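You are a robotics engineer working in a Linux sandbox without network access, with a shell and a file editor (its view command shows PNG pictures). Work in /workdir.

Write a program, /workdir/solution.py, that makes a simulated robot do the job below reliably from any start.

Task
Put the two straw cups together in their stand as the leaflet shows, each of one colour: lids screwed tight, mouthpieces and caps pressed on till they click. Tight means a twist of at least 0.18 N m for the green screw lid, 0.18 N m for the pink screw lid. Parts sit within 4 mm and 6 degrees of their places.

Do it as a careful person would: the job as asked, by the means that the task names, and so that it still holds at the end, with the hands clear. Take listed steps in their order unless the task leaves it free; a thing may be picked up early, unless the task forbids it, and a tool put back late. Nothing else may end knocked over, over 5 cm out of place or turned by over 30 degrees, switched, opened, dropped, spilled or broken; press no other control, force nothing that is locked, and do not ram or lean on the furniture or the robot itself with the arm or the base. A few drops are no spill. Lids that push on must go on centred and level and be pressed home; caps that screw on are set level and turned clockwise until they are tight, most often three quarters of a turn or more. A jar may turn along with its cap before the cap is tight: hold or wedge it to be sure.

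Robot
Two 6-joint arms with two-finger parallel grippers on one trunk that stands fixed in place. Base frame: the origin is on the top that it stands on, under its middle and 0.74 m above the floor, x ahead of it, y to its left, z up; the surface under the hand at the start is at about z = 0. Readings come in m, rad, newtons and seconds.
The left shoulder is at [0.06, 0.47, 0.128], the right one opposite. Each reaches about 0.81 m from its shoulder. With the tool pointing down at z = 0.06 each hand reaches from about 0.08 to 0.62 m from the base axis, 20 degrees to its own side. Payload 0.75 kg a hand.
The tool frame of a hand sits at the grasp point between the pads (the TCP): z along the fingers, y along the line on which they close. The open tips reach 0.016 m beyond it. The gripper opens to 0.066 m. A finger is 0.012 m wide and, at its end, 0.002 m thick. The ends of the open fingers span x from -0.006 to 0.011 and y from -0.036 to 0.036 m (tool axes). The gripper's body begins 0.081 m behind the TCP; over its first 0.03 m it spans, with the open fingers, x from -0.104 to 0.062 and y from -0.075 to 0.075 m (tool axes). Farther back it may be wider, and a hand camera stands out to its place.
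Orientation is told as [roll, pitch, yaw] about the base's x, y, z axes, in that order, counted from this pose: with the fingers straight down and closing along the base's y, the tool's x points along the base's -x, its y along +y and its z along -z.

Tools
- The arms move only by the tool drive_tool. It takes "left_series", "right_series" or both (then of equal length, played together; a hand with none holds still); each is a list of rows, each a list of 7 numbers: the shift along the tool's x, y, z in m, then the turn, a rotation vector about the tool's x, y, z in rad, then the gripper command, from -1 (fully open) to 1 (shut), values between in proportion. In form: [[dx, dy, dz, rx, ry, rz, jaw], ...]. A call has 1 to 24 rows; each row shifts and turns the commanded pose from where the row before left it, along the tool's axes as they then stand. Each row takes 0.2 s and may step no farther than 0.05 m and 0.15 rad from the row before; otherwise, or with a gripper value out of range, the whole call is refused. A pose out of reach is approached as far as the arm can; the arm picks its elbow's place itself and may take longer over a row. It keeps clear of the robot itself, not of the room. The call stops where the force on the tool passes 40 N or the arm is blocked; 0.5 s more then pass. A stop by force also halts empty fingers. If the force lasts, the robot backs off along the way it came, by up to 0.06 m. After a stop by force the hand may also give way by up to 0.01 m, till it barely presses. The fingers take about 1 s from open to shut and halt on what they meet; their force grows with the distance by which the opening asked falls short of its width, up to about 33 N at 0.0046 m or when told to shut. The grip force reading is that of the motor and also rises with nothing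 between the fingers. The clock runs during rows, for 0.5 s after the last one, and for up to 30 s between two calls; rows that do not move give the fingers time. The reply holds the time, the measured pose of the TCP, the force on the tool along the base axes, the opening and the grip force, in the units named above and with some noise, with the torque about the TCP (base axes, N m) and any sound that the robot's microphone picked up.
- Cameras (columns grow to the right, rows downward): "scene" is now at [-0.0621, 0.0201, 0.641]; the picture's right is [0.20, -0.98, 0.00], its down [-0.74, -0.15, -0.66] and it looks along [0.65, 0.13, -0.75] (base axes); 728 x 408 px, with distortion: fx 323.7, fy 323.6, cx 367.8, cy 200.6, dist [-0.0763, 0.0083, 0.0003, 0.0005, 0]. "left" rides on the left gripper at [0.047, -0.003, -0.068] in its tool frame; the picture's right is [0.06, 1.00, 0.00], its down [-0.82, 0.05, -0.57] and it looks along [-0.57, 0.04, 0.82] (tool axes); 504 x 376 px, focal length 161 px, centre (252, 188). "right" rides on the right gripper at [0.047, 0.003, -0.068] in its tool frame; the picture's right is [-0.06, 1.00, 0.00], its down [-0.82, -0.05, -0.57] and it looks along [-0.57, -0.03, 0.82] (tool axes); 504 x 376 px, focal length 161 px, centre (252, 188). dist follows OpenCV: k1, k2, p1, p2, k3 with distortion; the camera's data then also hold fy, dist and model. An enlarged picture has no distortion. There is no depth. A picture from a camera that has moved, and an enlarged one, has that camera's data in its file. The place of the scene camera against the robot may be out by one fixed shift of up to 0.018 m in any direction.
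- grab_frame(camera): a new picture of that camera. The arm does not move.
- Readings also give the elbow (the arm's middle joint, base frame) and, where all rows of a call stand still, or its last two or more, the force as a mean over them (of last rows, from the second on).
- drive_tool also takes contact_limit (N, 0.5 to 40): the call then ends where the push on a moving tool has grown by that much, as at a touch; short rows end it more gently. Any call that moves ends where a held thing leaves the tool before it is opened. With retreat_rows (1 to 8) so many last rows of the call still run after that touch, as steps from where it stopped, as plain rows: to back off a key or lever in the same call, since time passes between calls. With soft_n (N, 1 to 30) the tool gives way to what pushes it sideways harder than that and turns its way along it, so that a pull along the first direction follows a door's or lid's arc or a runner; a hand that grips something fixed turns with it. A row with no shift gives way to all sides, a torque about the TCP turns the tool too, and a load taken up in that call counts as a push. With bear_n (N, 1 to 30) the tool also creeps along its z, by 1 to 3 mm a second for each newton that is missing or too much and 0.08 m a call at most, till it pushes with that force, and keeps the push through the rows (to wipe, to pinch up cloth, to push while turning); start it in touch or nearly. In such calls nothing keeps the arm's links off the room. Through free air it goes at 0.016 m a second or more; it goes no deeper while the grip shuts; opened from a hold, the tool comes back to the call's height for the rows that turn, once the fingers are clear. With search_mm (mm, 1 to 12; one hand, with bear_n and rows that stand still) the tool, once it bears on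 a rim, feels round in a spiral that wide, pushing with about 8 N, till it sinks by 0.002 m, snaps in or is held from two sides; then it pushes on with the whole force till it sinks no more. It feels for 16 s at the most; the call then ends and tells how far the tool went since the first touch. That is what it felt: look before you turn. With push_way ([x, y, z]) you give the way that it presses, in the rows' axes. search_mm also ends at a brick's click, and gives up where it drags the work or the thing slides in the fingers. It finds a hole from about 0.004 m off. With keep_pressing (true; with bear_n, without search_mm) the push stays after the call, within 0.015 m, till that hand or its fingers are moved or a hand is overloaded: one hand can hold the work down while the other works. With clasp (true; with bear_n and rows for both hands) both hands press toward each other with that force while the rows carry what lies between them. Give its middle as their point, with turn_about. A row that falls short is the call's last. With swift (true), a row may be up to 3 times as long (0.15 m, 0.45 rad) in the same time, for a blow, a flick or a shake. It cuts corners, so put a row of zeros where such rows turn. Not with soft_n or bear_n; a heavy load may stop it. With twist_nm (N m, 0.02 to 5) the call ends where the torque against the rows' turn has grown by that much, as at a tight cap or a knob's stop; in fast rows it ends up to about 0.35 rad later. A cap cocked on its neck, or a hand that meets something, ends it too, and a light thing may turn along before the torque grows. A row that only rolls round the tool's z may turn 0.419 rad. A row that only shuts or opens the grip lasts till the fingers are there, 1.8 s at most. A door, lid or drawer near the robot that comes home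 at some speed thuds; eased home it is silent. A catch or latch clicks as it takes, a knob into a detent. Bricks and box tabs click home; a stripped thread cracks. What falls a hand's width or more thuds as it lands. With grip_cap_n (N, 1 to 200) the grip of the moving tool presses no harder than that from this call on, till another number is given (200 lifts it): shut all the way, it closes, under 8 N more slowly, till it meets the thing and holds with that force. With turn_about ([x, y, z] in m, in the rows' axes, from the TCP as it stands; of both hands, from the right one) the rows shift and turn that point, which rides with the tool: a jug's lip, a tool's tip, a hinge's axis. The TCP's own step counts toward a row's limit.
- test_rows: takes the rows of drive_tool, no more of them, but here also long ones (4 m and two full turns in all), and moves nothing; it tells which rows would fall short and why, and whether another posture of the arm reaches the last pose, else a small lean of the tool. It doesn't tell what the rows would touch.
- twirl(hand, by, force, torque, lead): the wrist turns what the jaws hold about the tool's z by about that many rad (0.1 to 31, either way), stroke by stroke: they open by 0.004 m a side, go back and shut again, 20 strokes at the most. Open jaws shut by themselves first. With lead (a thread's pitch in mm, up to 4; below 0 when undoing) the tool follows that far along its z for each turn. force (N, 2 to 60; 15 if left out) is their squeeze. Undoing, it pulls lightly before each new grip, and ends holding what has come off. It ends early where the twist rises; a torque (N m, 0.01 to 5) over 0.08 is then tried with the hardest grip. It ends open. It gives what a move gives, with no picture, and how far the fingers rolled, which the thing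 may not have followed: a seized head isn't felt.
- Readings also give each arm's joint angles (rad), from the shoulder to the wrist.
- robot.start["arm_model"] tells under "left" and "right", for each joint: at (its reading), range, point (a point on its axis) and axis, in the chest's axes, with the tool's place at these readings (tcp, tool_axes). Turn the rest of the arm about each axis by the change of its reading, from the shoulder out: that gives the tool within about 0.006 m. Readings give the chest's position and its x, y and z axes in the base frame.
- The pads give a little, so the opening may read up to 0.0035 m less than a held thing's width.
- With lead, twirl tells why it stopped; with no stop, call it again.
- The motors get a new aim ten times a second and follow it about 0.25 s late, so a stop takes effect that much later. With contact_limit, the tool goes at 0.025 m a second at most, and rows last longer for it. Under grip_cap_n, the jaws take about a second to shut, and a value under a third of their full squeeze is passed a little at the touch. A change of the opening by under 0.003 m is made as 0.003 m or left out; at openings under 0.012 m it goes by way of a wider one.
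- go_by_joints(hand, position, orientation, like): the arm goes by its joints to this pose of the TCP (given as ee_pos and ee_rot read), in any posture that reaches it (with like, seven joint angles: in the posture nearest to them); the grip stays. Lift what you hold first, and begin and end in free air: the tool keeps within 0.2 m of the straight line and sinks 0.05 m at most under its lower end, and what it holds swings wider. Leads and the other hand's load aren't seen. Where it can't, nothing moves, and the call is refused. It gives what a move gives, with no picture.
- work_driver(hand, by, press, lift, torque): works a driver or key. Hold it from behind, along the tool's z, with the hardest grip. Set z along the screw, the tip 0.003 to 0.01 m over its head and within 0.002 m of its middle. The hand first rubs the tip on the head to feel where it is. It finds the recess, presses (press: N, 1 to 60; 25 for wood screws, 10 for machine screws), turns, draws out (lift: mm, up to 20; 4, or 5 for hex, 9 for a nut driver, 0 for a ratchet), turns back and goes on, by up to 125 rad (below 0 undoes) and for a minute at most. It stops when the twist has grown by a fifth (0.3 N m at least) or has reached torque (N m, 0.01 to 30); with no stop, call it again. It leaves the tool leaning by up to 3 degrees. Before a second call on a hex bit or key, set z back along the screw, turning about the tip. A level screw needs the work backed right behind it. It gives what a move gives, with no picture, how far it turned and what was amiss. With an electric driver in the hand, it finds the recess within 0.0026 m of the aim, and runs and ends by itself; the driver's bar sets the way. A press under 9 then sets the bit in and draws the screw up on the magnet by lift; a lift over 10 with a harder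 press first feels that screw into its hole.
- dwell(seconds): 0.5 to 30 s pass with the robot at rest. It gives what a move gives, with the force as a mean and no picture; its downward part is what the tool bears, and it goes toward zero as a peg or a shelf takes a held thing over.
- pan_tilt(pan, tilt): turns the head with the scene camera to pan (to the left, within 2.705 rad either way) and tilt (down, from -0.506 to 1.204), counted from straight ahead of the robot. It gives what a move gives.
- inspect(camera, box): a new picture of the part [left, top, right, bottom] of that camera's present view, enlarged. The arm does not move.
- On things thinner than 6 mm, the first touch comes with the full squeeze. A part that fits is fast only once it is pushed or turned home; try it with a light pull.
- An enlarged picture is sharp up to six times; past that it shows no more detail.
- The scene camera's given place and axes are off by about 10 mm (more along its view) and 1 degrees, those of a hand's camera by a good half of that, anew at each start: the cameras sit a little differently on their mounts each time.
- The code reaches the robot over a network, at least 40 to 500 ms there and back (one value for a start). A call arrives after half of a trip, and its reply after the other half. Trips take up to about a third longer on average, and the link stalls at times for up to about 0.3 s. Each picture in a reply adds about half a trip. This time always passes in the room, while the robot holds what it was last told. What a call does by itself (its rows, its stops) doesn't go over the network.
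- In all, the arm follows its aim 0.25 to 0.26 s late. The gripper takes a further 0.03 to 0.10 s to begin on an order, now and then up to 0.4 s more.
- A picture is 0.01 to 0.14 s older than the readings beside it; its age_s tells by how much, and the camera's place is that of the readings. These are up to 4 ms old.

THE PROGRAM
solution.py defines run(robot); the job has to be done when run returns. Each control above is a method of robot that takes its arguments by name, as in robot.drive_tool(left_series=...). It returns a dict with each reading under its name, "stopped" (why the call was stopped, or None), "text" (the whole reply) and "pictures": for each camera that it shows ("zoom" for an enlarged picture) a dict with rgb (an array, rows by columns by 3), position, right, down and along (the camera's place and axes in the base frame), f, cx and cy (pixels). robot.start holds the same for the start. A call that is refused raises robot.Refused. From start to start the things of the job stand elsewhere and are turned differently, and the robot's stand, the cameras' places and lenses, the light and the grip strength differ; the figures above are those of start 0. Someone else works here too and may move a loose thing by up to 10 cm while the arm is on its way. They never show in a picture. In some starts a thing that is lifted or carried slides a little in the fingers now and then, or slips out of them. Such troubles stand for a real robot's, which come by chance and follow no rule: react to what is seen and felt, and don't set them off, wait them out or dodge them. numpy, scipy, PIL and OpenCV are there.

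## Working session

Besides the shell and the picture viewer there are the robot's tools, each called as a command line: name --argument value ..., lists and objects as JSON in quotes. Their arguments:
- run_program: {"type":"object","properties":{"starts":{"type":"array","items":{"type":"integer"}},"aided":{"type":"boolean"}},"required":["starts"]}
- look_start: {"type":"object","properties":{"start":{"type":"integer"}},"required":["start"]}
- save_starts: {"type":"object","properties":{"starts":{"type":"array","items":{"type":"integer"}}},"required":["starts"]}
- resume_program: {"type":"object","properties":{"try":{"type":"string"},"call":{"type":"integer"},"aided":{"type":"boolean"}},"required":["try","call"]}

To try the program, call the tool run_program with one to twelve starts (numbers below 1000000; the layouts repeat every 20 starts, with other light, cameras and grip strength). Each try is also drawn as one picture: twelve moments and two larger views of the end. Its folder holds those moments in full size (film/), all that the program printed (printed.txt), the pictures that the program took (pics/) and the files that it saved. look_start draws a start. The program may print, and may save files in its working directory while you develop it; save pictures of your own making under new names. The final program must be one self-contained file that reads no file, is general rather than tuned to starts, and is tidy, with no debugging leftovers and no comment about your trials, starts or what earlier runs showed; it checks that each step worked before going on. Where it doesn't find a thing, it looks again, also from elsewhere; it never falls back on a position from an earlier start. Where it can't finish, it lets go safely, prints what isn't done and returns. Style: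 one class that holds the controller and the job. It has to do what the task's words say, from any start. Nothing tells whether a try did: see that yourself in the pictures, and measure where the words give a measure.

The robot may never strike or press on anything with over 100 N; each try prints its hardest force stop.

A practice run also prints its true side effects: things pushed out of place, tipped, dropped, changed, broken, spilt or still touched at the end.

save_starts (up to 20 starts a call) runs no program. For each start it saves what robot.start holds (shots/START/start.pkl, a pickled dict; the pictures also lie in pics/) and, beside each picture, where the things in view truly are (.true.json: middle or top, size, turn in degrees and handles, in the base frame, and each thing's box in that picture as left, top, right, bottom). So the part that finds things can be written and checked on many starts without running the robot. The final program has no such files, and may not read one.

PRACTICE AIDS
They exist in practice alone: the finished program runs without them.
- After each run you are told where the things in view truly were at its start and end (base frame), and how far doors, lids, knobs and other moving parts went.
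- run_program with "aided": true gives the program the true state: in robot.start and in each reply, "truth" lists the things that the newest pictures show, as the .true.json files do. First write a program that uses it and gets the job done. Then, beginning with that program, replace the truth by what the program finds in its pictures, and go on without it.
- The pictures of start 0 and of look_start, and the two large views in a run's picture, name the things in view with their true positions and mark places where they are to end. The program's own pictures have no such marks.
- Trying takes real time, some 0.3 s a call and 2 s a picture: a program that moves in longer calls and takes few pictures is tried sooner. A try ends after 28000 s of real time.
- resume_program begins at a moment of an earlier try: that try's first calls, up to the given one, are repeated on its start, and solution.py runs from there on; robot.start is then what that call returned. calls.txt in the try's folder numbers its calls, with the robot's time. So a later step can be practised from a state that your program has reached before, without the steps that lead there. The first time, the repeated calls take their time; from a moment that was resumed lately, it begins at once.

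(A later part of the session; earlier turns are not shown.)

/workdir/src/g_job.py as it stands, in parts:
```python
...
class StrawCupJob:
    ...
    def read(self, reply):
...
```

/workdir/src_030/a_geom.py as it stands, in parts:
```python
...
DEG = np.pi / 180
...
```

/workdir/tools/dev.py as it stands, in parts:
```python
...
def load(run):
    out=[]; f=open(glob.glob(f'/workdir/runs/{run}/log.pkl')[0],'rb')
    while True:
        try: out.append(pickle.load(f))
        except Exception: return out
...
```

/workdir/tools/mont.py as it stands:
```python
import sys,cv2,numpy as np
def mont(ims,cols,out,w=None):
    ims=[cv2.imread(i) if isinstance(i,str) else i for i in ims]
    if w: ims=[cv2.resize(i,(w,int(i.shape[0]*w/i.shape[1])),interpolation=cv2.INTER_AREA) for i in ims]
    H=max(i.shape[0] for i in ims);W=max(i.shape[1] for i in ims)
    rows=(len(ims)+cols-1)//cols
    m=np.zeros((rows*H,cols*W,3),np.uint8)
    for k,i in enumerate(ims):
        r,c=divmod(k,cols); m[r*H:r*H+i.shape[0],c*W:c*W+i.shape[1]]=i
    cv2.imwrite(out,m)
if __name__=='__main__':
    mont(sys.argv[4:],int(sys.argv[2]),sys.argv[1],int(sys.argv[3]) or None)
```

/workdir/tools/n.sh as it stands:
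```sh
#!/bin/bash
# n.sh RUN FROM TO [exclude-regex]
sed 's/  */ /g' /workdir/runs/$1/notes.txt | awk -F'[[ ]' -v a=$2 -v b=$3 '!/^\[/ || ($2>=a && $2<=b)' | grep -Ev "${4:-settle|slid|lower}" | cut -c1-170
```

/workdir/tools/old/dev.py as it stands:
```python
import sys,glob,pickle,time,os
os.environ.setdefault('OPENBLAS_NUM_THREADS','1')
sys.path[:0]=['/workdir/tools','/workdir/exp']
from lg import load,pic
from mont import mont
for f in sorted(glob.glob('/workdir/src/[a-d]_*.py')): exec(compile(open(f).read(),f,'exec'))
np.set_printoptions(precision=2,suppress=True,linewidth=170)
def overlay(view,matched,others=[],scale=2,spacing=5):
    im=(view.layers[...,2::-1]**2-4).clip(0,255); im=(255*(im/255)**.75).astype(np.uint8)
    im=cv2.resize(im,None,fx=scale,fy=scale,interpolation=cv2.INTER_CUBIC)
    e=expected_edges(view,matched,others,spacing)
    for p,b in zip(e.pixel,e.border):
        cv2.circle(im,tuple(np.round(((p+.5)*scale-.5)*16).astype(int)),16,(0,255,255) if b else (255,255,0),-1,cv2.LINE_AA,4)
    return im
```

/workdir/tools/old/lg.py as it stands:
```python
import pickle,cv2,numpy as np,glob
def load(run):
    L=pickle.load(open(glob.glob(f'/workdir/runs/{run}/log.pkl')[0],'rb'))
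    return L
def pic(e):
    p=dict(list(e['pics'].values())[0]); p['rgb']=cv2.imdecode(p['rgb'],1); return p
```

```bash
cd /workdir; cat src/b_parts.py src/f_plan.py; cat build.py tools/dev_tail.py
```

```text
# ---------------------------------------------------------------------------- the kit, in mm

def handle_ring():
    solids = [lathe([(27.9, 0), (32.5, 0), (32.5, 6), (26.7, 6), (26.7, 1.5)])]
    bend = [(31, 3), (47.5, 3), (53.2, 0.2), (55.8, -7.1), (56.8, -25.9), (46.7, -37.5)]
    for side in (1, -1):
        path = np.array([(side * x, 0, z) for x, z in bend], float)
        solids += [rod(a, b + unit(b - a) * 0.8, 3.5) for a, b in zip(path, path[1:])]
    return shape(*solids)


COLOURS = ("green", "pink")
CUP, RING, STRAW, LID, MOUTHPIECE, CAP = KINDS = (
    "cup", "handle ring", "valve straw", "screw lid", "mouthpiece", "dust cap")
PUSH_FITS = MOUTHPIECE, CAP
SHAPES = {
    CUP: shape(lathe([(0, 0), (24.6, 0), (26.6, 2), (29.8, 72), (26, 72), (26, 92), (23.6, 92), (23.6, 3),
                      (0, 3)])),
    RING: handle_ring(),
    STRAW: shape(lathe([(2.5, 0), (3.5, 0), (3.5, 76), (22, 76), (22.8, 79.7), (25.2, 79.7), (25.2, 81.8),
                        (4.9, 81.8), (4.95, 113), (4.6, 114), (2.7, 114)])),
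    LID: shape(lathe([(27, 0), (29.8, 0), (29.8, 18.8), (18.9, 18.8), (18.9, 26.8), (6.5, 26.8), (6.5, 16.3),
                      (27, 16.3)])),
    MOUTHPIECE: shape(lathe([(6.4, 0), (8.5, 0), (8.5, 17.8), (4.8, 24.1), (4.1, 38), (2.6, 38), (2.6, 16),
                             (6.4, 16)])),
    CAP: shape(lathe([(20.6, 0), (22.2, 0), (22, 39.3), (19.8, 48.7), (14, 54.9), (0, 54.9), (0, 53),
                      (20.3, 41)])),
}
RESTING_TILTS = {CUP: (0, 87, 180), RING: (0, 53, 180), STRAW: (0, 75, 123), LID: (0, 90, 180),
                 MOUTHPIECE: (0, 90), CAP: (0, 90, 180)}
STOPOVER_TILTS = {CUP: (0, 87), RING: (53, 80), STRAW: (75,), LID: (0, 90), MOUTHPIECE: (0, 90), CAP: (0, 90)}


def joint(mate, mouth, height, home, entry, rise, squeeze, give):
    """How a part goes on its mate, in mm.

    mouth is the height on the mate at which they meet, height that at which the part comes to rest
    and home that at which it is fast. entry and rise tell how far above its rest the part begins to
    fit closely and is wholly clear. squeeze is the grip's force in newtons, give the part's softness.
    """
    return Record(mate=mate, mouth=mouth * MM, height=height * MM, travel=(height - home) * MM, entry=entry * MM,
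                  rise=rise * MM, squeeze=squeeze, give=give)


JOINTS = {
    CUP: joint("socket", 20, 0, 0, 20, 45, 14, 0.005),
    RING: joint(CUP, 92, 72, 72, 20, 75, 22, 1e-9),
    STRAW: joint(CUP, 92, 12.4, 12.4, 3, 98, 12, 0.03),
    LID: joint(CUP, 92, 85.3, 79.2, 26, 48, 20, 0.002),
    MOUTHPIECE: joint(STRAW, 114, 100, 95, 14, 34, 11, 0.03),
    CAP: joint(LID, 26.8, 20.6, 19.2, 6.2, 64, 11, 0.01),
}
PITCH, THREAD = 4 * MM, 3 * np.pi
TIGHT = 0.31  # N m: the 0.18 that are asked for, and a margin for the wrist's friction and noise
# Where the fingertips bear on a part to fasten it, in mm: the height on the part and their gap.
BEARINGS = {LID: (18.8, 50), MOUTHPIECE: (23.5, 10.5), CAP: (55, 12)}

BOARD = shape(box((-135, 135), (-359.5, 359.5), (0, 9)))
BED = shape(box((-135, 135), (-359.5, 359.5), (-100, 9)), box((-45.4, 45.4), (-114, 114), (-100, 19)))
PLATE = shape(box((-45.4, 45.4), (-114, 114), (11.3, 19)))
SOCKET = shape(lathe([(28.2, 0), (34, 0), (34, 20), (30.2, 20), (28.2, 18)]))
RING_POST = shape(lathe([(0, 9), (31, 9), (31, 55), (24.5, 55), (24.5, 58), (0, 58)]))
STRAW_POST = shape(lathe([(5.5, 9), (16.9, 9), (16.9, 87), (5.5, 87)]))
PIN = shape(rod((0, 0, 9), (0, 0, 16.3), 3.9))
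LEAFLET = shape(box((0, 2), (-210, 210), (0, 297)))
PRINT = shape(box((0, 2), (-210, 210), (45, 297)))
TABLE = shape(box((-2000, 2000), (-2000, 2000), (-500, 0)))
WALLS = shape(box((360, 900), (-2000, 2000), (0, 2000)), box((-2000, 2000), (-1300, -735), (0, 2000)))
MAST = shape(rod((0, 0, 0), (0, 0, 15), 54), box((-38, 38), (-38, 38), (0, 55)), rod((0, 0, 0), (-90, 0, 450), 24))


def fixtures_on(board, colours):
    """The board with its posts and the stand; colours names the left and the right socket's."""
    def fixed(name, form, colour, *place):
        return thing(name, form, board.pose @ pose(p=np.array(place) * MM), colour, board)

    things = [fixed("board", BOARD, "wood", 0, 0, 0), fixed("plate", PLATE, "white", 0, 0, 0)]
    for side, colour in zip((1, -1), colours):
        things += [fixed("socket", SOCKET, colour, 0, 68 * side, 19),
                   fixed("ring post", RING_POST, "wood", 78, 285.3 * side, 0),
                   fixed("straw post", STRAW_POST, "wood", 85, 175.1 * side, 0),
                   fixed("pin", PIN, "wood", -100, 65 * side, 0)]
    return things


# ---------------------------------------------------------------------------- planning

def through(*postures):
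    """Close joint waypoints from one posture to the next."""
    return np.vstack([np.linspace(a, b, 2 + int(norm((b - a) * (1, 1, 0.8, 0.4, 0.4, 0.25)) / 0.025))
                      for a, b in zip(postures, postures[1:])])


def free_path(arm, goal, things, random):
    """A short way to the goal's joint angles that keeps well clear of the things, or None."""
    load = apply(arm.hold, arm.load.shape.skin) if arm.load else None
    gap = max(arm.gap, WIDEST * (1 - arm.jaw) / 2)
    ends = room_around(arm, np.array([arm.q, goal]), gap, things, load)

    def is_free(path, wanted):
        tips = links(path)[2][:, :3, 3]
        allowed = np.minimum((ends - 2 * MM + 0.15 * norm(tips[:, None] - tips[[0, -1]])).min(1), wanted)
        return all(np.all(room_around(arm, path[::k], gap, things, load) >= allowed[::k]) for k in (5, 1))

    def raised(q, height):
        T = links(q)[2]
        options = joints_for(pose(T[:3, :3], T[:3, 3] * np.linspace(1, (0.6, 0.6, 1), 9) + EZ * height))
        return options[np.argmax(np.minimum(joint_room(options), 0))]

    routes = [()] + [(raised(arm.q, a), raised(goal, b)) for a in (0, 0.05, 0.1, 0.17) for b in (0, 0.05, 0.1, 0.17)]
    middle = (arm.q + goal) / 2 * (1, 0, 0, 1, 1, 1) + (0, -0.3, 1.6, 0, 0, 0)
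    for via in middle + random.normal(size=(24, 6)) * (0.4, 0.3, 0.3, 0.5, 0.3, 0.5):
        routes.append((raised(arm.q, random.uniform(0, 0.12)), via, raised(goal, random.uniform(0, 0.12))))
    paths = sorted((through(arm.q, *route, goal) for route in routes
                    if all(joint_room(q) > -0.05 for q in route)), key=len)
    return next((path for wanted in (0.028, 0.01) for path in paths if is_free(path, wanted)), None)


def viewing_postures(arm, target, things, random, count=9):
    """Postures with widely differing wrists from which the hand's camera sees the target."""
    x, y, z, heading, tilt, spin = random.uniform((-0.2, -0.05, 0.17, -np.pi, 0, -np.pi),
                                                  (0.08, 0.3, 0.26, np.pi, 1.1, np.pi), (3000, 6)).T
    tools = pose(about(EZ, heading) @ about(EY, tilt) @ about(EZ, spin) @ DOWN, target + np.c_[x, y * arm.sign, z])
    cameras, q = tools @ arm.mount, joints_for(inverse(arm.base) @ tools)
    facing = np.sum(unit(target - cameras[:, :3, 3]) * (tools[:, :3, :3] @ (-0.8, 0, 0.6)), 1)
    q = q[(joint_room(q) > 0.2) & (facing > 0.8) & (np.abs(q[:, 3]) < 1.8)]
    q = q[room_around(arm, q, WIDEST, things + [thing("parts", TABLE, pose(p=EZ * 0.11))]) > 0.029]
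    chosen = [q[norm(q - arm.q).argmin()]]
    while len(chosen) < count:
        chosen.append(q[norm((q[:, None] - chosen) * (2, 1, 1, 1, 1.5, 0.6)).min(1).argmax()])
    tour = [chosen.pop(0)]
    while chosen:
        tour.append(chosen.pop(norm(chosen - tour[-1]).argmin()))
    return tour


# Where a part may be held, in mm: x, z, width and the depth of the tips beyond that point;
# then a cost and the angles in degrees by which the line of closing is turned from y, about x and about z.
GRIP_SITES = {
    CUP: [(0, 86, 52, 8, 0, 0, 0), (0, 85, 52, 5, 0.3, 0, 0), (0, 58, 58.6, 10, 1.5, 0, 0), (0, 20, 55, 12, 1.5, 0, 0)],
    RING: [(50, 1, 7, 10, 0, 0, 0), (56.3, -17, 7, 7, 1, 0, 0), *((56.2, -14, 7, 5, 2, 0, a) for a in (-60, 60, 90)),
           *((41.5, 3, 7, bite, cost, roll, 0) for bite, cost in ((7, 0.4), (4.5, 0.8)) for roll in range(-75, 76, 15))],
    STRAW: [(0, 103, 10, 11, 0, 0, 0), (0, 104, 10, 6, 0.4, 0, 0), (0, 62, 7, 7, 1.2, 0, 0), (0, 40, 7, 5, 1.6, 0, 0)],
    LID: [(0, 23, 37.8, 3, 0, 0, 0), (0, 24.5, 37.8, 3, 0.6, 0, 0), (0, 12, 59.6, 6, 0.8, 0, 0),
          (0, 13.4, 26.8, -9, 2, 90, 0)],
    MOUTHPIECE: [(0, 11, 17, 5.5, 0, 0, 0), (0, 11, 17, 3.5, 0.3, 0, 0), (0, 19, 38, 4.5, 1.2, 90, 0)],
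    CAP: [(0, 30, 44.4, 11, 0, 0, 0), (0, 34, 44.4, 6, 0.4, 0, 0), (0, 15, 44.2, 7, 1, 0, 0),
          (0, 27.5, 55, -2, 2, 90, 0)],
}
# Manners of taking it: how much wider the fingers open in mm, by how many degrees they may stand
# askew, so that a lying part swings into line as they close, and a cost.
MANNERS = [(13, 0, 0), (7, 0, 1.2), (19, 24, 1), (19, -24, 1)]
BACK_OFF, MARGIN = 0.05, 2.5 * MM


@cache
def grips_for(kind):
    """Poses of the tool on a part at which only the pads touch it; held tells the pose once they have closed."""
    def touch(tools, *gaps):
        balls = np.vstack([hand_balls(gap) for gap in gaps])
        return clearance(apply_each(tools, balls[:, :3]), balls[:, 3], [thing(kind, SHAPES[kind], pose())]).min(1) < 3e-4

    grips = []
    for x, z, width, bite, cost, roll, yaw in GRIP_SITES[kind]:
        pitch, flip = np.reshape(np.meshgrid(np.arange(-170, 181, 10), [0, 180] if x else [0]), (2, -1)) * DEG
        site, pads = pose(p=(x * MM, 0, z * MM)), pose(p=(-PAD[0], 0, bite * MM - TIP))
        turns = pose(rot(np.array([roll, 0, yaw]) * DEG) @ about(EY, pitch) @ DOWN @ about(EZ, flip))
        turns = turns[~touch(site @ turns @ pads, (width + 2.5) * MM)]
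        holds = [Record(tool=T, gap=min((width + 10) * MM, WIDEST), skew=0) for T in site @ turns @ pads]
        for spare, skew, extra in MANNERS if kind in (STRAW, MOUTHPIECE, CAP) and not roll else MANNERS[:2]:
            tools, gap = site @ pose(about(EX, skew * DEG)) @ turns @ pads, min((width + spare) * MM, WIDEST)
            grips += [Record(tool=T, gap=gap, skew=skew, held=held, width=width * MM, cost=cost + extra)
                      for T, held, blocked in zip(tools, holds, touch(tools, gap)) if not blocked]
    return grips


def approaches(arm, kind, T, grips, things, rise, eye=None, slack=0, margin=MARGIN):
    """For each grip, the cost and the best tool pose for taking a part from pose T or leaving it there.

    The part is also raised by rise, the hand keeps out of the sight of eye if it can, and there is
    room for it to swing about the pads by the angle slack.
    """
    count = 2 if kind == RING else 72 if len(grips) == 1 else 36
    level = swing(EZ, T[:3, 2]) @ about(EZ, np.arctan2(T[1, 2], T[0, 2]))
    spun = pose((T[:3, :3] if kind == RING else level) @ about(EZ, np.arange(count) * 2 * np.pi / count), T[:3, 3])
    tools = spun @ np.array([grip.tool for grip in grips])[:, None]
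    q = joints_for(inverse(arm.stand) @ np.stack([tools, tools @ pose(p=-EZ * BACK_OFF), pose(p=EZ * rise) @ tools]))
    room, (gaps, skews) = joint_room(q).min(0) - slack, np.array([(grip.gap, grip.skew) for grip in grips]).T
    possible = (room > 0) & (np.abs(q - q[0]).max((0, -1)) < 0.8) & (tools[..., 2, 2] < 0.3 - slack)
    possible &= (skews == 0)[:, None] | (np.abs(spun[:, 2, 0]) > 0.85)
    space = np.zeros(room.shape)
    for gap in np.unique(gaps):
        chosen = possible & (gaps == gap)[:, None]
        space[chosen] = 1
        for stage in q:
            space[chosen] = np.minimum(space[chosen], room_around(arm, stage[chosen], gap, things, slack=slack))
            chosen &= space > margin
    cost = (0.4 * np.arccos(np.clip(-tools[..., 2, 2], -1, 1)) ** 2 + 1.5 * np.clip(1 - room / 0.3, 0, 1) ** 2
            + 2 * np.clip(1 - space / 0.008, 0, 1) ** 2 + 0.02 * norm(q[0, ..., 3::2]) ** 2)
    if eye is not None:
        palm = (tools @ (-0.02, 0, -0.11, 1))[..., :3] - T[:3, 3]
        cost += np.clip(1.2 - norm(np.cross(palm, unit(eye - T[:3, 3]))) / 0.08, 0, 0.7)
    cost[~possible | (space <= margin)] = np.inf
    return cost.min(1), tools[np.arange(len(grips)), cost.argmin(1)]


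#!/usr/bin/env python3
"""build.py [final] [resume=RUN:CALL] [exp=FILE]"""
import sys,glob,re
a=dict(x.split('=') if '=' in x else (x,1) for x in sys.argv[1:])
s=''.join(open(f).read() for f in sorted(glob.glob('/workdir/src/[a-z]_*.py')))
if 'final' in a:
    s=re.sub(r'(?m)^ *(note|checkpoint)\(.*\n','',s)
else:
    r=a.get('resume'); p=r and '/workdir/runs/%s/state%s.pkl'%tuple(r.split(':'))
    s='import os\nos.environ["OPENBLAS_NUM_THREADS"]="1"\n'+s+open('/workdir/tools/dev_tail.py').read()+f'\n_RESUME={p!r}\n'+(open(a['exp']).read() if 'exp' in a else '')
compile(s,'solution.py','exec'); open(a.get('out','/workdir/solution.py'),'w').write(s); print(s.count('\n'),'lines')


# ============================================================================ development wrapper
import os as _os, pickle as _pickle, time as _time, traceback as _traceback
np.set_printoptions(precision=2, suppress=True, linewidth=200)
cv2.setNumThreads(1)
_D = Record(log=None, text=None, calls=0, shots=0, time=0, job=None)


def _fmt(a):
    if isinstance(a, (float, np.floating)): return f"{a:.2f}"
    if isinstance(a, (list, tuple)): return "(" + " ".join(map(_fmt, a)) + ")"
    return str(a)


def overlay(view, matched, others=[], scale=2, spacing=6):
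    im = (view.layers[..., 2::-1] ** 2 - 4).clip(0, 255); im = (255 * (im / 255) ** .75).astype(np.uint8)
    im = cv2.resize(im, None, fx=scale, fy=scale, interpolation=cv2.INTER_CUBIC)
    e = expected_edges(view, matched, others, spacing)
    for p, b in zip(e.pixel, e.border):
        cv2.circle(im, tuple(np.round(((p + .5) * scale - .5) * 16).astype(int)), 14, (0, 255, 255) if b else (255, 255, 0), -1, cv2.LINE_AA, 4)
    return im


def note(tag, *args):
    if args and hasattr(args[0], "layers"):
        _D.shots += 1
        if _D.text: cv2.imwrite(f"o{_D.shots:03d}_{tag}.jpg", overlay(*args, scale=1 if args[0].size[0] > 600 else 1.5), [1, 85])
        args = (f"o{_D.shots:03d}",)
        return
    print(f"[{_D.calls} o{_D.shots}]", tag, *map(_fmt, args), file=_D.text, flush=True)


def checkpoint(job):
    if _D.text:
        _pickle.dump({k: v for k, v in vars(job).items() if k != "robot"}, open(f"state{_D.calls}.pkl", "wb"))
    note("checkpoint", _D.time)


def _forms():
    return {**{k: v for k, v in globals().items() if isinstance(v, Record) and hasattr(v, "cones")}, **SHAPES}


class _Pack(_pickle.Pickler):
    def persistent_id(self, x):
        return self.names.get(id(x))


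def _dump_measure(job, arm, views, *rest):
    pack = _Pack(_D.measures)
    pack.names = {id(v): k for k, v in _forms().items()}
    pack.names.update({id(v.layers): k - len(views) + 1 for k, v in enumerate(views)})
    _pickle.dump((_D.calls, rest[0].name), _D.measures)
    pack.dump(({k: v for k, v in vars(job).items() if k not in ("robot", "reply")}, arm, views, *rest))
    _D.measures.flush()
    return _measure(job, arm, views, *rest)


_measure = StrawCupJob.measure


def _refresh(job):
    fresh = StrawCupJob(job.robot)
    for part, new in zip(job.parts + job.arms, fresh.parts + fresh.arms):
        for k, v in vars(new).items(): vars(part).setdefault(k, v)
    for part in job.parts: part.shape = SHAPES[part.kind]
    job.room[2:] = [thing('guard', FOOT_GUARD, f.pose) for f in job.frame[1:]]
    for k, v in vars(fresh).items(): vars(job).setdefault(k, v)


class _Logged:
    def __init__(self, robot, start):
        self._robot, self.start, self.Refused = robot, start, robot.Refused
        self._keep("start", {}, start)

    def _keep(self, name, args, reply):
        r = dict(reply)
        r["pictures"] = {c: {**p, "rgb": cv2.imencode(".png", p["rgb"])[1]} for c, p in reply["pictures"].items()}
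        _pickle.dump((name, args, r), _D.log); _D.log.flush()

    def __getattr__(self, name):
        def call(**args):
            reply = getattr(self._robot, name)(**args)
            _D.calls += 1; _D.time = reply.get("time", _D.time)
            self._keep(name, args, reply)
            if reply.get("heard"): note("HEARD", reply["heard"])
            return reply
        return call


def run(robot):
    _D.log, _D.text = open("log.pkl", "wb"), open("notes.txt", "w")
    _D.measures, StrawCupJob.measure = open("measures.pkl", "wb"), _dump_measure
    try:
        if robot.start["time"] > 1 and _RESUME:
            start = _pickle.load(open(_os.path.dirname(_RESUME) + "/log.pkl", "rb"))[2]
            for p in start["pictures"].values(): p["rgb"] = cv2.imdecode(p["rgb"], 1)
            job = StrawCupJob(_Logged(robot, start))
            vars(job).update(_pickle.load(open(_RESUME, "rb")))
            _D.calls = int(_os.path.basename(_RESUME)[5:-4])
            _refresh(job)
            StrawCupJob.prepare = lambda self: None
        else:
            job = StrawCupJob(_Logged(robot, robot.start))
        (_experiment if "_experiment" in globals() else StrawCupJob.run)(job)
    except Exception:
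        note("CRASH", _traceback.format_exc()); print(_traceback.format_exc()[-100:])
    note("cpu", _time.process_time(), "sim", _D.time)
```

```bash
cd /workdir/tools; cat tw.py; python3 tw.py '031_*' | cut -c1-250; cat end.py
```

```text
from dev import *
import re
for d in sorted(glob.glob('/workdir/runs/'+sys.argv[1])):
    run=os.path.basename(d); L=load(run); N=open(d+'/notes.txt').read()
    calls=[int(c) for c in re.findall(r'\[(\d+) o\d+\] +roll',N)]; last={}; rows={c:[] for c in COLOURS}
    for i,(n,k,r) in enumerate(L):
        for x in r.get('truth',[]): last[x['name']]=x
        if i in calls:
            s='left' if 'left_series' in k else 'right'; c=min(COLOURS,key=lambda c:abs(last[c+' cup']['centre'][1]-r[s+'_ee_pos'][1]))
            if r[s+'_contact_force'][2]>17: rows[c].append((r[s+'_torque'][2],r[s+'_contact_force'][2],last[c+' cup']['yaw']-last[c+' screw lid']['yaw'],last[c+' cup']['yaw']))
    for c in COLOURS:
        if rows[c]:
            e=last[c+' cup']['yaw']-last[c+' screw lid']['yaw']; w=lambda a:(a+180)%360-180
            print(run[9:],c[0],len(rows[c]),' '.join('%.2f/%d(%+d,%d)'%(t,f,w(a-e),w(rows[c][0][3]-y)) for t,f,a,y in rows[c][:1]+rows[c][-4:]))
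100 g 6 0.01/19(-5,0) 0.25/21(-2,5) 0.29/26(-2,7) 0.36/26(-2,9) 0.35/23(+0,55)
101 g 5 0.03/22(-8,0) 0.02/19(-5,1) 0.25/22(-3,2) 0.30/28(-2,4) 0.30/27(+0,104)
101 p 6 0.07/21(-8,0) 0.25/29(-4,1) 0.29/30(-4,3) 0.32/30(-4,5) 0.43/22(+0,18)
102 g 4 0.03/21(-7,0) 0.03/21(-7,0) 0.15/22(-4,1) 0.36/23(-3,3) 0.42/28(+1,138)
102 p 8 0.09/25(-7,0) 0.09/28(-4,-3) 0.21/27(-2,-2) 0.26/22(-2,0) 0.39/26(-1,3)
103 g 5 0.05/19(-9,0) 0.12/25(-5,0) 0.30/24(-3,1) 0.33/25(-3,3) 0.33/21(+0,72)
103 p 4 0.01/24(-12,0) 0.01/24(-12,0) 0.08/19(-7,0) 0.24/27(-5,1) 0.35/26(-4,2)
105 g 6 0.04/23(-11,0) 0.23/24(-4,0) 0.22/23(-3,2) 0.43/29(-2,4) 0.37/28(+1,69)
105 p 4 0.07/27(-7,0) 0.07/27(-7,0) 0.23/19(-5,1) 0.39/26(-4,3) 0.41/29(-1,15)
106 g 4 0.06/21(-8,0) 0.06/21(-8,0) 0.11/20(-6,2) 0.36/20(-3,3) 0.40/22(+0,47)
106 p 28 0.07/19(-102,0) 0.29/27(-3,6) 0.32/27(-3,8) 0.27/26(+0,154) 0.31/29(+0,156)
107 g 5 -0.01/19(-6,0) 0.15/23(-3,1) 0.20/25(-2,2) 0.33/28(-1,3) 0.40/25(+0,58)
107 p 6 0.02/22(-7,0) 0.20/20(-3,3) 0.16/32(-3,5) 0.27/31(-3,6) 0.35/28(-2,7)
108 g 4 0.08/20(-3,0) 0.08/20(-3,0) 0.22/23(-1,2) 0.26/26(+0,3) 0.37/26(+1,4)
108 p 4 0.09/17(-8,0) 0.09/17(-8,0) 0.27/24(-5,1) 0.36/28(-3,3) 0.40/25(+0,106)
110 g 7 0.08/22(-23,0) 0.05/19(-9,0) 0.09/19(-6,1) 0.37/29(-3,2) 0.36/19(+0,58)
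110 p 5 0.05/20(-10,0) 0.01/21(-6,0) 0.17/23(-3,1) 0.42/27(-2,3) 0.41/23(+0,64)
111 g 16 0.07/24(-54,0) 0.27/30(-4,3) 0.33/30(-3,4) 0.27/22(+0,22) 0.53/28(+0,25)
111 p 7 0.10/20(-7,0) 0.29/31(+0,11) 0.27/27(+0,13) 0.30/22(-1,16) 0.32/28(+0,18)
from dev import *
"""end.py RUNGLOB: verdict from the logged truth (aided) and the troubles noted"""
Z={CUP:65,RING:74,STRAW:88,LID:111,MOUTHPIECE:146,CAP:145}
import re
for d in sorted(glob.glob('/workdir/runs/'+sys.argv[1]),key=lambda s:int(s.split('start')[1])):
    run=os.path.basename(d); last={}; t=0
    f=open(d+'/log.pkl','rb')
    while True:
        try: n,k,r=pickle.load(f)
        except Exception: break
        t=r.get('time',t)
        for x in r.get('truth',[]): last[x['name']]=x
    bad=[]
    if last:
        s=last['white cup stand']; a=(s['yaw']+90)*DEG; ys=[]
        for c,sg in zip(COLOURS,(1,-1)):
            p=np.array(s['centre'][:2])/MM+68*sg*np.array([-np.sin(a),np.cos(a)])*np.sign(np.cos(a))
            for kd in KINDS:
                x=last[f'{c} {kd}']; e=np.array(x['centre'])/MM-np.r_[p,Z[kd]]
                if norm(e[:2])>3 or abs(e[2])>1.01 or x['tilt']>3: bad.append(f"{c[0]}.{kd.split()[-1][:5]}{e.round().astype(int)}t{x['tilt']}")
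            ys.append((last[f'{c} {RING}']['yaw']-s['yaw']+90)%180-90)
        print(run,'t',t,'yaw',ys,'OK' if not bad else 'BAD '+' '.join(bad))
    else: print(run,'t',t)
    for l in open(d+'/notes.txt'):
        if re.search('TROUBLE|CRASH|DROP|UNSCREW|thud|crack|STOPOVER|put down',l): print('    ',re.sub(' +',' ',l.strip())[:110])
```

```bash
cd /workdir; ls runs/031_start102 | grep -v -e jpg -e state; tail -30 runs/031_start102/printed.txt; cat tools/dev.py
```

```text
calls.txt
film
film.png
log.pkl
measures.pkl
notes.txt
pics
printed.txt
solution.py
import sys,glob,pickle,time,os,json
os.environ.setdefault('OPENBLAS_NUM_THREADS','1')
sys.path[:0]=['/workdir/tools']
from mont import mont
for f in sorted(glob.glob('/workdir/src/[a-z]_*.py'))+['/workdir/tools/dev_tail.py']: exec(compile(open(f).read(),f,'exec'))
U=np.repeat([MM,DEG],3)
def load(run):
    out=[]; f=open(glob.glob(f'/workdir/runs/{run}/log.pkl')[0],'rb')
    while True:
        try: out.append(pickle.load(f))
        except Exception: return out
def dec(r): return {**r,'pictures':{c:{**p,'rgb':cv2.imdecode(p['rgb'],1)} for c,p in r['pictures'].items()}}
class Replay:
    """Plays a log back; skips ahead to the next call of the asked name."""
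    Refused=KeyError
    def __init__(s,run,at=0): s.L=load(run); s.start=dec(s.L[0][2]); s.i=at
    def __getattr__(s,name):
        def call(**k):
            s.i+=1
            while s.L[s.i][0]!=name: s.i+=1
            _D.calls=s.i; return dec(s.L[s.i][2])
        return call
def restore(run,call,first=0):
    job=StrawCupJob(Replay(run,call-first)); vars(job).update(pickle.load(open(f'/workdir/runs/{run}/state{call}.pkl','rb')))
    _refresh(job)
    return job
class Fake:
    """Ideal arms without pictures."""
    Refused=KeyError
    def __init__(s,start):
        s.start=start; s.r=dict(start); s.n=0
    def drive_tool(s,**k):
        from scipy.spatial.transform import Rotation as Ro
        for h in SIDES:
            rows=k.get(h+'_series')
            if not rows: continue
            assert len(rows)<=24
            T=pose(Ro.from_euler('xyz',s.r[h+'_ee_rot']).as_matrix()@DOWN,s.r[h+'_ee_pos'])
            for r in rows:
                assert norm(r[:3])<=.05 and norm(r[3:6])<=.15,r
                T=T@pose(rot(r[3:6]),r[:3])
            s.n+=len(rows)*.2+.7
            s.r={**s.r,h+'_ee_pos':T[:3,3],h+'_ee_rot':Ro.from_matrix(T[:3,:3]@DOWN).as_euler('xyz'),h+'_finger_gap':.033*(1-r[6]),'stopped':None}
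        return s.r
def layout(n):
    d,im,v=pickle.load(open(f'/workdir/shots/L{n}.pkl','rb')); j=StrawCupJob.__new__(StrawCupJob); vars(j).update(d); return j,im,v
def measures(run,want=lambda call,name:True):
    """Yields (call, job, args) of each logged measure()."""
    L=load(run); f=open(f'/workdir/runs/{run}/measures.pkl','rb'); forms={**_forms(),'WALL':WALLS}
    first=int(open(f'/workdir/runs/{run}/notes.txt').read().split()[0][1:]); first=first if first>45 else 0
    class Un(pickle.Unpickler):
        def persistent_load(s,k): return forms[k] if isinstance(k,str) else k
    while True:
        try: call,name=pickle.load(f); d,*args=Un(f).load()
        except EOFError: return
        if not want(call,name): continue
        for v in args[1]:
            n,k,r=L[call-first+v.layers]; v.layers=view_of(dec(r)['pictures']['zoom' if n=='inspect' else k['camera']],None).layers
        j=StrawCupJob.__new__(StrawCupJob); vars(j).update(d); yield call,j,args
```

```bash
cd /workdir/tools; cat > t19.py <<'E'
from dev import *
import re
run=sys.argv[1]; d='/workdir/runs/'+run
L=load(run); N=open(d+'/notes.txt').read()
for m in re.finditer(r'\[(\d+) o\d+\] UNSCREW (\w+)',N):
    c=m[2]; e=int(m[1]); last={}
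    print(c)
    for i,(n,k,r) in enumerate(L[:e+1]):
        for x in r.get('truth',[]): last[x['name']]=x
        if i>e-int(sys.argv[2]) and n=='drive_tool':
            s='left' if 'left_series' in k else 'right'
            print(i,'t%.1f'%r['time'],'tq %.2f'%r[s+'_torque'][2],'Fz %.0f'%r[s+'_contact_force'][2],'gap %.1f'%(r[s+'_finger_gap']*1e3),'q6 %.1f'%(r[s+'_joint angles'][6]/DEG),'cup',last[c+' cup']['yaw'],'lid',last[c+' screw lid']['yaw'],'rel',(last[c+' cup']['yaw']-last[c+' screw lid']['yaw'])%360)
print(last['green screw lid'])
E
python3 t19.py 031_start102 62 | awk 'NR<58 || /name/'
```

```text
green
484 t737.4 tq 0.01 Fz 2 gap 50.4 q6 157.3 cup -36.0 lid 1.0 rel 323.0
485 t738.6 tq 0.00 Fz 2 gap 50.4 q6 157.2 cup -36.0 lid 1.0 rel 323.0
486 t739.9 tq -0.02 Fz 2 gap 50.4 q6 157.2 cup -36.0 lid 1.0 rel 323.0
487 t741.1 tq 0.02 Fz 2 gap 50.4 q6 157.2 cup -36.0 lid 1.0 rel 323.0
488 t742.2 tq -0.01 Fz 2 gap 50.4 q6 157.2 cup -36.0 lid 1.0 rel 323.0
489 t743.7 tq 0.03 Fz 2 gap 50.4 q6 157.2 cup -36.0 lid 1.0 rel 323.0
490 t744.8 tq -0.01 Fz 5 gap 50.4 q6 157.2 cup -36.0 lid 1.0 rel 323.0
491 t746.8 tq 0.03 Fz 8 gap 36.3 q6 157.0 cup -36.0 lid 0.0 rel 324.0
492 t748.1 tq 0.01 Fz 7 gap 36.0 q6 157.0 cup -36.0 lid 0.0 rel 324.0
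493 t749.3 tq 0.02 Fz 9 gap 36.0 q6 157.0 cup -36.0 lid 0.0 rel 324.0
494 t750.4 tq -0.02 Fz 11 gap 36.0 q6 157.0 cup -36.0 lid 0.0 rel 324.0
495 t754.1 tq 0.07 Fz 13 gap 36.0 q6 -64.2 cup -37.0 lid 139.0 rel 184.0
496 t755.3 tq 0.03 Fz 16 gap 36.0 q6 -64.4 cup -38.0 lid 139.0 rel 183.0
497 t756.5 tq 0.02 Fz 19 gap 36.0 q6 -64.6 cup -38.0 lid 138.0 rel 184.0
498 t757.8 tq 0.02 Fz 24 gap 36.0 q6 -64.7 cup -38.0 lid 138.0 rel 184.0
499 t758.9 tq 0.03 Fz 21 gap 36.0 q6 -69.1 cup -38.0 lid 134.0 rel 188.0
500 t760.0 tq 0.15 Fz 23 gap 36.0 q6 -72.7 cup -39.0 lid 130.0 rel 191.0
501 t761.2 tq 0.10 Fz 26 gap 36.0 q6 -73.4 cup -39.0 lid 130.0 rel 191.0
502 t762.4 tq 0.36 Fz 23 gap 36.0 q6 -76.4 cup -41.0 lid 127.0 rel 192.0
503 t764.1 tq -0.04 Fz -2 gap 36.0 q6 -77.1 cup -41.0 lid 126.0 rel 193.0
505 t766.4 tq -0.02 Fz -2 gap 36.0 q6 -72.0 cup -36.0 lid 131.0 rel 193.0
507 t769.1 tq 0.01 Fz -2 gap 50.1 q6 -71.6 cup -36.0 lid 131.0 rel 193.0
508 t771.2 tq 0.01 Fz -3 gap 50.1 q6 -71.8 cup -36.0 lid 131.0 rel 193.0
511 t776.3 tq 0.02 Fz 2 gap 58.2 q6 -0.8 cup -36.0 lid 131.0 rel 193.0
514 t780.3 tq -0.01 Fz -1 gap 58.2 q6 -0.3 cup -36.0 lid 131.0 rel 193.0
517 t782.7 tq 0.00 Fz 1 gap 58.2 q6 -0.3 cup -36.0 lid 131.0 rel 193.0
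518 t783.9 tq -0.01 Fz 2 gap 58.2 q6 -0.1 cup -36.0 lid 131.0 rel 193.0
519 t785.0 tq 0.00 Fz 2 gap 58.2 q6 -0.1 cup -36.0 lid 131.0 rel 193.0
520 t786.2 tq 0.01 Fz 3 gap 58.2 q6 -0.1 cup -36.0 lid 131.0 rel 193.0
521 t787.4 tq 0.02 Fz 3 gap 58.2 q6 -0.1 cup -36.0 lid 131.0 rel 193.0
522 t788.7 tq 0.01 Fz 2 gap 58.2 q6 -0.1 cup -36.0 lid 131.0 rel 193.0
523 t790.2 tq 0.00 Fz 2 gap 50.1 q6 -0.1 cup -36.0 lid 131.0 rel 193.0
524 t791.5 tq 0.04 Fz 2 gap 50.1 q6 -0.1 cup -36.0 lid 131.0 rel 193.0
525 t792.7 tq 0.04 Fz 5 gap 50.1 q6 -0.1 cup -36.0 lid 131.0 rel 193.0
526 t794.6 tq 0.00 Fz 6 gap 36.3 q6 -0.3 cup -36.0 lid 131.0 rel 193.0
528 t796.3 tq 0.03 Fz 14 gap 36.3 q6 -0.3 cup -36.0 lid 131.0 rel 193.0
529 t797.4 tq 0.03 Fz 16 gap 36.3 q6 -0.3 cup -36.0 lid 132.0 rel 192.0
530 t798.6 tq -0.02 Fz 21 gap 36.3 q6 -0.2 cup -36.0 lid 132.0 rel 192.0
531 t799.8 tq 0.00 Fz 25 gap 36.3 q6 -0.2 cup -36.0 lid 132.0 rel 192.0
532 t801.0 tq 0.00 Fz 28 gap 36.3 q6 -0.2 cup -36.0 lid 132.0 rel 192.0
533 t802.2 tq 0.01 Fz 23 gap 36.3 q6 -0.2 cup -36.0 lid 132.0 rel 192.0
534 t803.4 tq 0.04 Fz 28 gap 36.3 q6 -0.2 cup -36.0 lid 132.0 rel 192.0
535 t804.6 tq -0.01 Fz 33 gap 36.3 q6 -0.2 cup -36.0 lid 132.0 rel 192.0
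536 t805.8 tq -0.14 Fz 31 gap 36.3 q6 0.2 cup -36.0 lid 132.0 rel 192.0
537 t807.0 tq -0.15 Fz 33 gap 36.3 q6 1.7 cup -35.0 lid 134.0 rel 191.0
538 t808.1 tq -0.07 Fz 35 gap 36.3 q6 3.3 cup -34.0 lid 135.0 rel 191.0
539 t809.3 tq -0.10 Fz 29 gap 36.3 q6 4.7 cup -34.0 lid 137.0 rel 189.0
540 t810.5 tq -0.07 Fz 37 gap 36.3 q6 6.1 cup -33.0 lid 138.0 rel 189.0
541 t811.7 tq -0.06 Fz 37 gap 36.3 q6 7.5 cup -33.0 lid 139.0 rel 188.0
542 t812.9 tq -0.04 Fz 37 gap 36.3 q6 9.0 cup -33.0 lid 141.0 rel 186.0
543 t814.1 tq -0.03 Fz 36 gap 36.3 q6 10.5 cup -32.0 lid 142.0 rel 186.0
544 t815.3 tq -0.06 Fz 33 gap 36.3 q6 12.3 cup -32.0 lid 144.0 rel 184.0
pink
666 t987.7 tq 0.03 Fz 2 gap 49.5 q6 -153.0 cup -94.0 lid -124.0 rel 30.0
667 t988.9 tq 0.02 Fz 2 gap 49.5 q6 -153.0 cup -94.0 lid -124.0 rel 30.0
668 t990.0 tq 0.01 Fz 2 gap 49.5 q6 -153.0 cup -94.0 lid -124.0 rel 30.0
{'name': 'green screw lid', 'centre': [0.309, 0.116, 0.111], 'size': [0.06, 0.06, 0.027], 'yaw': -51.0, 'tilt': 0, 'foot_top_z': [0.098, 0.125]}
```

```bash
cd /workdir
tools/n.sh 031_start110 1000 1066 | cut -c1-230; tools/n.sh 031_start110 1203 1235 | cut -c1-230
```

```text
[1001 o209] press [-0.08 0.58 0.44] (5.60 6.20 9.70) 8.70
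[1002 o209] press [0.73 1.2 0.94] (1.10 -0.40 10.20) 8.70
[1003 o209] press [1.05 1.6 1.03] (1.10 -0.30 11.10) 8.40
[1004 o209] HEARD snap
[1004 o209] press [0.83 1.62 4.56] (1.00 -0.20 12.70) 8.10
[1007 o209] checkpoint 1453.50
[1012 o209] stand [-0.53 -0.24 0. -0. -0. -0.25]
[1012 o210] plan green dust cap left 0.53 0.00 0.32 0.22 tilt 49.72 40.00 44.40 57.40 0
[1016 o212] measure [ 0.28 0.05 -1.33 0.15 -0.13 0.12] green dust cap 1.00 58 1.00 5 
[1016 o212] pick moved [ 1.03 0.37 -0.69 0.03 0.12 0.31] 8.41 7.84
[1021 o212] gripped 42.90 44.40 9.80
[1022 o212] TROUBLE the green dust cap has slipped out
[1022 o212] checkpoint 1479.60
[1027 o212] stand [-0.51 -0.23 0. -0. -0. -0.23]
[1027 o212] found green dust cap [287.64 150.81 31.25] 89.88 True 0.91 0.04 1.00
[1027 o213] plan green dust cap left 1.55 1.00 1.32 0.23 tilt 49.88 40.00 44.20 57.20 0
[1030 o215] measure [-0.65 -0.05 -0.18 -0.08 -0.01 -0.07] green dust cap 1.00 41 1.00 6 
[1030 o215] pick moved [ 0.24 0.36 -0.33 0.68 -0.66 -0.22] 10.54 7.78
[1035 o215] gripped 43.80 44.20 8.70
[1036 o215] TROUBLE the green dust cap has slipped out
[1036 o215] checkpoint 1506.20
[1041 o215] stand [-0.52 -0.25 0. -0. -0. -0.24]
[1041 o215] found green dust cap [287.02 158.88 30.98] 89.99 True 0.91 0.03 0.96
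[1041 o216] plan green dust cap left 2.13 0.00 1.91 0.22 tilt 49.99 40.00 44.40 57.40 0
[1045 o218] measure [-0.46 0.46 -0.37 0.04 0. -0.05] green dust cap 1.00 54 1.00 6 
[1045 o218] pick moved [ 0.5 0.44 -0.34 0.36 -0.33 -0. ] 7.44 5.86
[1050 o218] gripped 44.10 44.40 8.60
[1051 o218] TROUBLE the green dust cap has slipped out
[1051 o218] checkpoint 1533.90
[1056 o218] stand [-0.51 -0.25 0. -0. -0. -0.24]
[1056 o218] found green dust cap [-43.63 283.66 21.73] 90.12 True 0.94 0.02 0.98
[1056 o219] plan green dust cap left 3.17 1.00 2.80 0.37 tilt 40.12 50.00 44.20 57.20 0
[1059 o221] measure [-0.34 -0. 0.02 -0. 0.1 0.01] green dust cap 1.00 35 0.00 3 
[1059 o221] pick moved [-0.24 0.09 -0.12 -0.88 0.11 -0.25] 15.02 14.76
[1063 o221] gripped 42.90 44.20 8.90
[1064 o221] HEARD thud, thud, thud
[1064 o221] TROUBLE the green dust cap has slipped out
[1064 o221] checkpoint 1558.50
[1205 o281] stand [-0.7 -0.29 0. 0. -0. -0.18]
[1205 o282] plan pink dust cap right 0.73 0.00 0.07 0.66 tilt 20.47 70.00 44.40 57.40 0
[1208 o284] measure [ 1.66 -0.14 -1.3 -0.11 -0. 0.02] pink dust cap 1.00 88 0.91 22 
[1208 o284] pick moved [ 0.1 0. 0.15 0.09 0.18 -0.08] 9.34 9.75
[1215 o284] gripped 43.20 44.40 8.80
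[1217 o285] measure [ 1.17 -0.26 -1.3 -0.11 0.01 -0.03] pink dust cap 1.00 78 0.76 17 
[1217 o285] in hand [-0.58 -0.02 1.18 -0.1 -0.12 -0.27] 0.22
[1218 o285] TROUBLE the pink dust cap has slipped out
[1218 o285] checkpoint 1836.00
[1223 o285] stand [-0.68 -0.29 0. 0. -0. -0.17]
[1223 o285] found pink dust cap [ 484.92 -273.72 31.27] 89.76 True 0.83 0.00 1.00
[1223 o286] plan pink dust cap right 1.35 0.00 0.44 0.92 tilt 13.94 80.00 44.40 57.40 0
[1226 o288] measure [ 0.71 0.94 -0.89 -0.32 0.42 -0.04] pink dust cap 1.00 94 0.75 12 
[1226 o288] pick moved [ 0.41 0.08 0.02 0.65 0.67 -0.77] 4.64 4.85
[1230 o288] gripped 43.80 44.40 9.60
[1232 o289] measure [ 0.75 0.73 -0.45 -0.21 0.34 -0.01] pink dust cap 0.93 71 0.00 0 
[1232 o289] in hand [-0.55 0.23 1.38 -0.03 0.96 0.58] 0.00
```

```bash
cd /workdir/tools; cat > t20.py <<'E'
from dev import *
L=load(sys.argv[1])
for a in sys.argv[2:]:
    lo,hi=map(int,a.split('-'))
    for i in range(lo,hi+1):
        n,k,r=L[i]
        if n!='drive_tool': print(i,n); continue
        s='left' if 'left_series' in k else 'right'
        print(i,len(k[s+'_series']),'t%.1f'%r['time'],np.array(r[s+'_ee_pos'])*1e3,r[s+'_contact_force'],'gap %.1f'%(r[s+'_finger_gap']*1e3),'sq',r[s+'_grasp_force'],{x:y for x,y in k.items() if 'series' not in x},r['stopped'],r.get('heard'))
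E
python3 t20.py 031_start110 1019-1023 1034-1036 1049-1051 1062-1064 1214-1218 1229-1234
```

```text
1019 2 t1473.2 [259.8 141.6  29.5] [1.1, -8.0, -3.5] gap 57.3 sq 0.0 {} None None
1020 2 t1474.3 [259.9 142.3  29.7] [1.4, -6.9, -3.3] gap 57.3 sq 0.1 {} None None
1021 3 t1476.7 [260.2 142.4  29.7] [0.9, -3.2, -0.5] gap 42.9 sq 9.8 {'grip_cap_n': 11} None None
1022 7 t1479.6 [260.7 142.9  77.7] [1.0, -0.5, 0.4] gap 21.0 sq 0.0 {} stopped in row 7 (left hand): the held thing left the tool; the commanded pose is now the measured one None
1023 24 t1485.3 [281.4 466.9 290.1] [4.3, -0.1, 2.0] gap 0.0 sq 4.7 {} None None
1034 2 t1501.1 [281.2 153.8  31.6] [0.0, -1.3, 0.4] gap 57.6 sq 0.0 {} None None
1035 3 t1503.6 [281.7 154.9  31. ] [-0.3, -0.5, 1.9] gap 43.8 sq 8.7 {'grip_cap_n': 11} None None
1036 7 t1506.2 [282.1 155.1  75.6] [0.6, -1.4, 0.0] gap 26.1 sq 0.0 {} stopped in row 6 (left hand): the held thing left the tool; the commanded pose is now the measured one None
1049 2 t1528.8 [272.9 152.6  28.9] [0.5, -2.4, 1.1] gap 57.6 sq 0.1 {} None None
1050 3 t1531.2 [273.  153.4  28.4] [-0.7, -1.3, 2.4] gap 44.1 sq 8.6 {'grip_cap_n': 11} None None
1051 7 t1533.9 [273.  155.4  74.2] [0.6, -0.4, -0.1] gap 27.9 sq 0.0 {} stopped in row 7 (left hand): the held thing left the tool; the commanded pose is now the measured one None
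1062 2 t1553.0 [-56.7 283.8  29.4] [-1.0, -5.0, -1.6] gap 57.0 sq 0.1 {} None None
1063 3 t1555.4 [-57.3 284.2  29.3] [-1.2, -5.3, -0.4] gap 42.9 sq 8.9 {'grip_cap_n': 11} None None
1064 7 t1558.5 [-56.3 285.3  79.9] [0.5, 0.3, -0.7] gap 21.0 sq 0.1 {} stopped in row 7 (left hand): the held thing left the tool; the commanded pose is now the measured one thud, thud, thud
1214 2 t1827.0 [ 523.3 -345.3   31.5] [-5.6, -1.8, 0.9] gap 57.0 sq 0.1 {} None None
1215 3 t1829.4 [ 523.2 -344.1   31.5] [-5.6, -1.8, 1.2] gap 43.2 sq 8.8 {'grip_cap_n': 11} None None
1216 7 t1831.5 [ 522.3 -344.4   75.4] [0.5, 1.1, -5.4] gap 43.2 sq 8.8 {} None None
1217 inspect
1218 17 t1836.0 [ 443.  -230.7  156.4] [-2.0, -0.6, -0.3] gap 18.9 sq 0.1 {} stopped in row 11 (right hand): the held thing left the tool; the commanded pose is now the measured one None
1229 2 t1854.1 [ 478.1 -266.3   37.6] [1.4, 1.2, 1.8] gap 56.7 sq 0.1 {} None None
1230 3 t1856.5 [ 478.3 -267.    37.2] [-2.7, -0.8, 2.4] gap 43.8 sq 9.6 {'grip_cap_n': 11} None None
1231 7 t1858.7 [ 476.2 -268.6   78.6] [0.4, 0.1, -3.7] gap 43.8 sq 9.6 {} None None
1232 inspect
1233 13 t1862.7 [ 402.5 -178.4  221.2] [10.4, 5.1, 3.5] gap 43.8 sq 9.6 {} None None
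1234 12 t1865.9 [ 356.4 -119.4  205.2] [-0.2, -0.2, 2.2] gap 43.8 sq 10.0 {} None None
```

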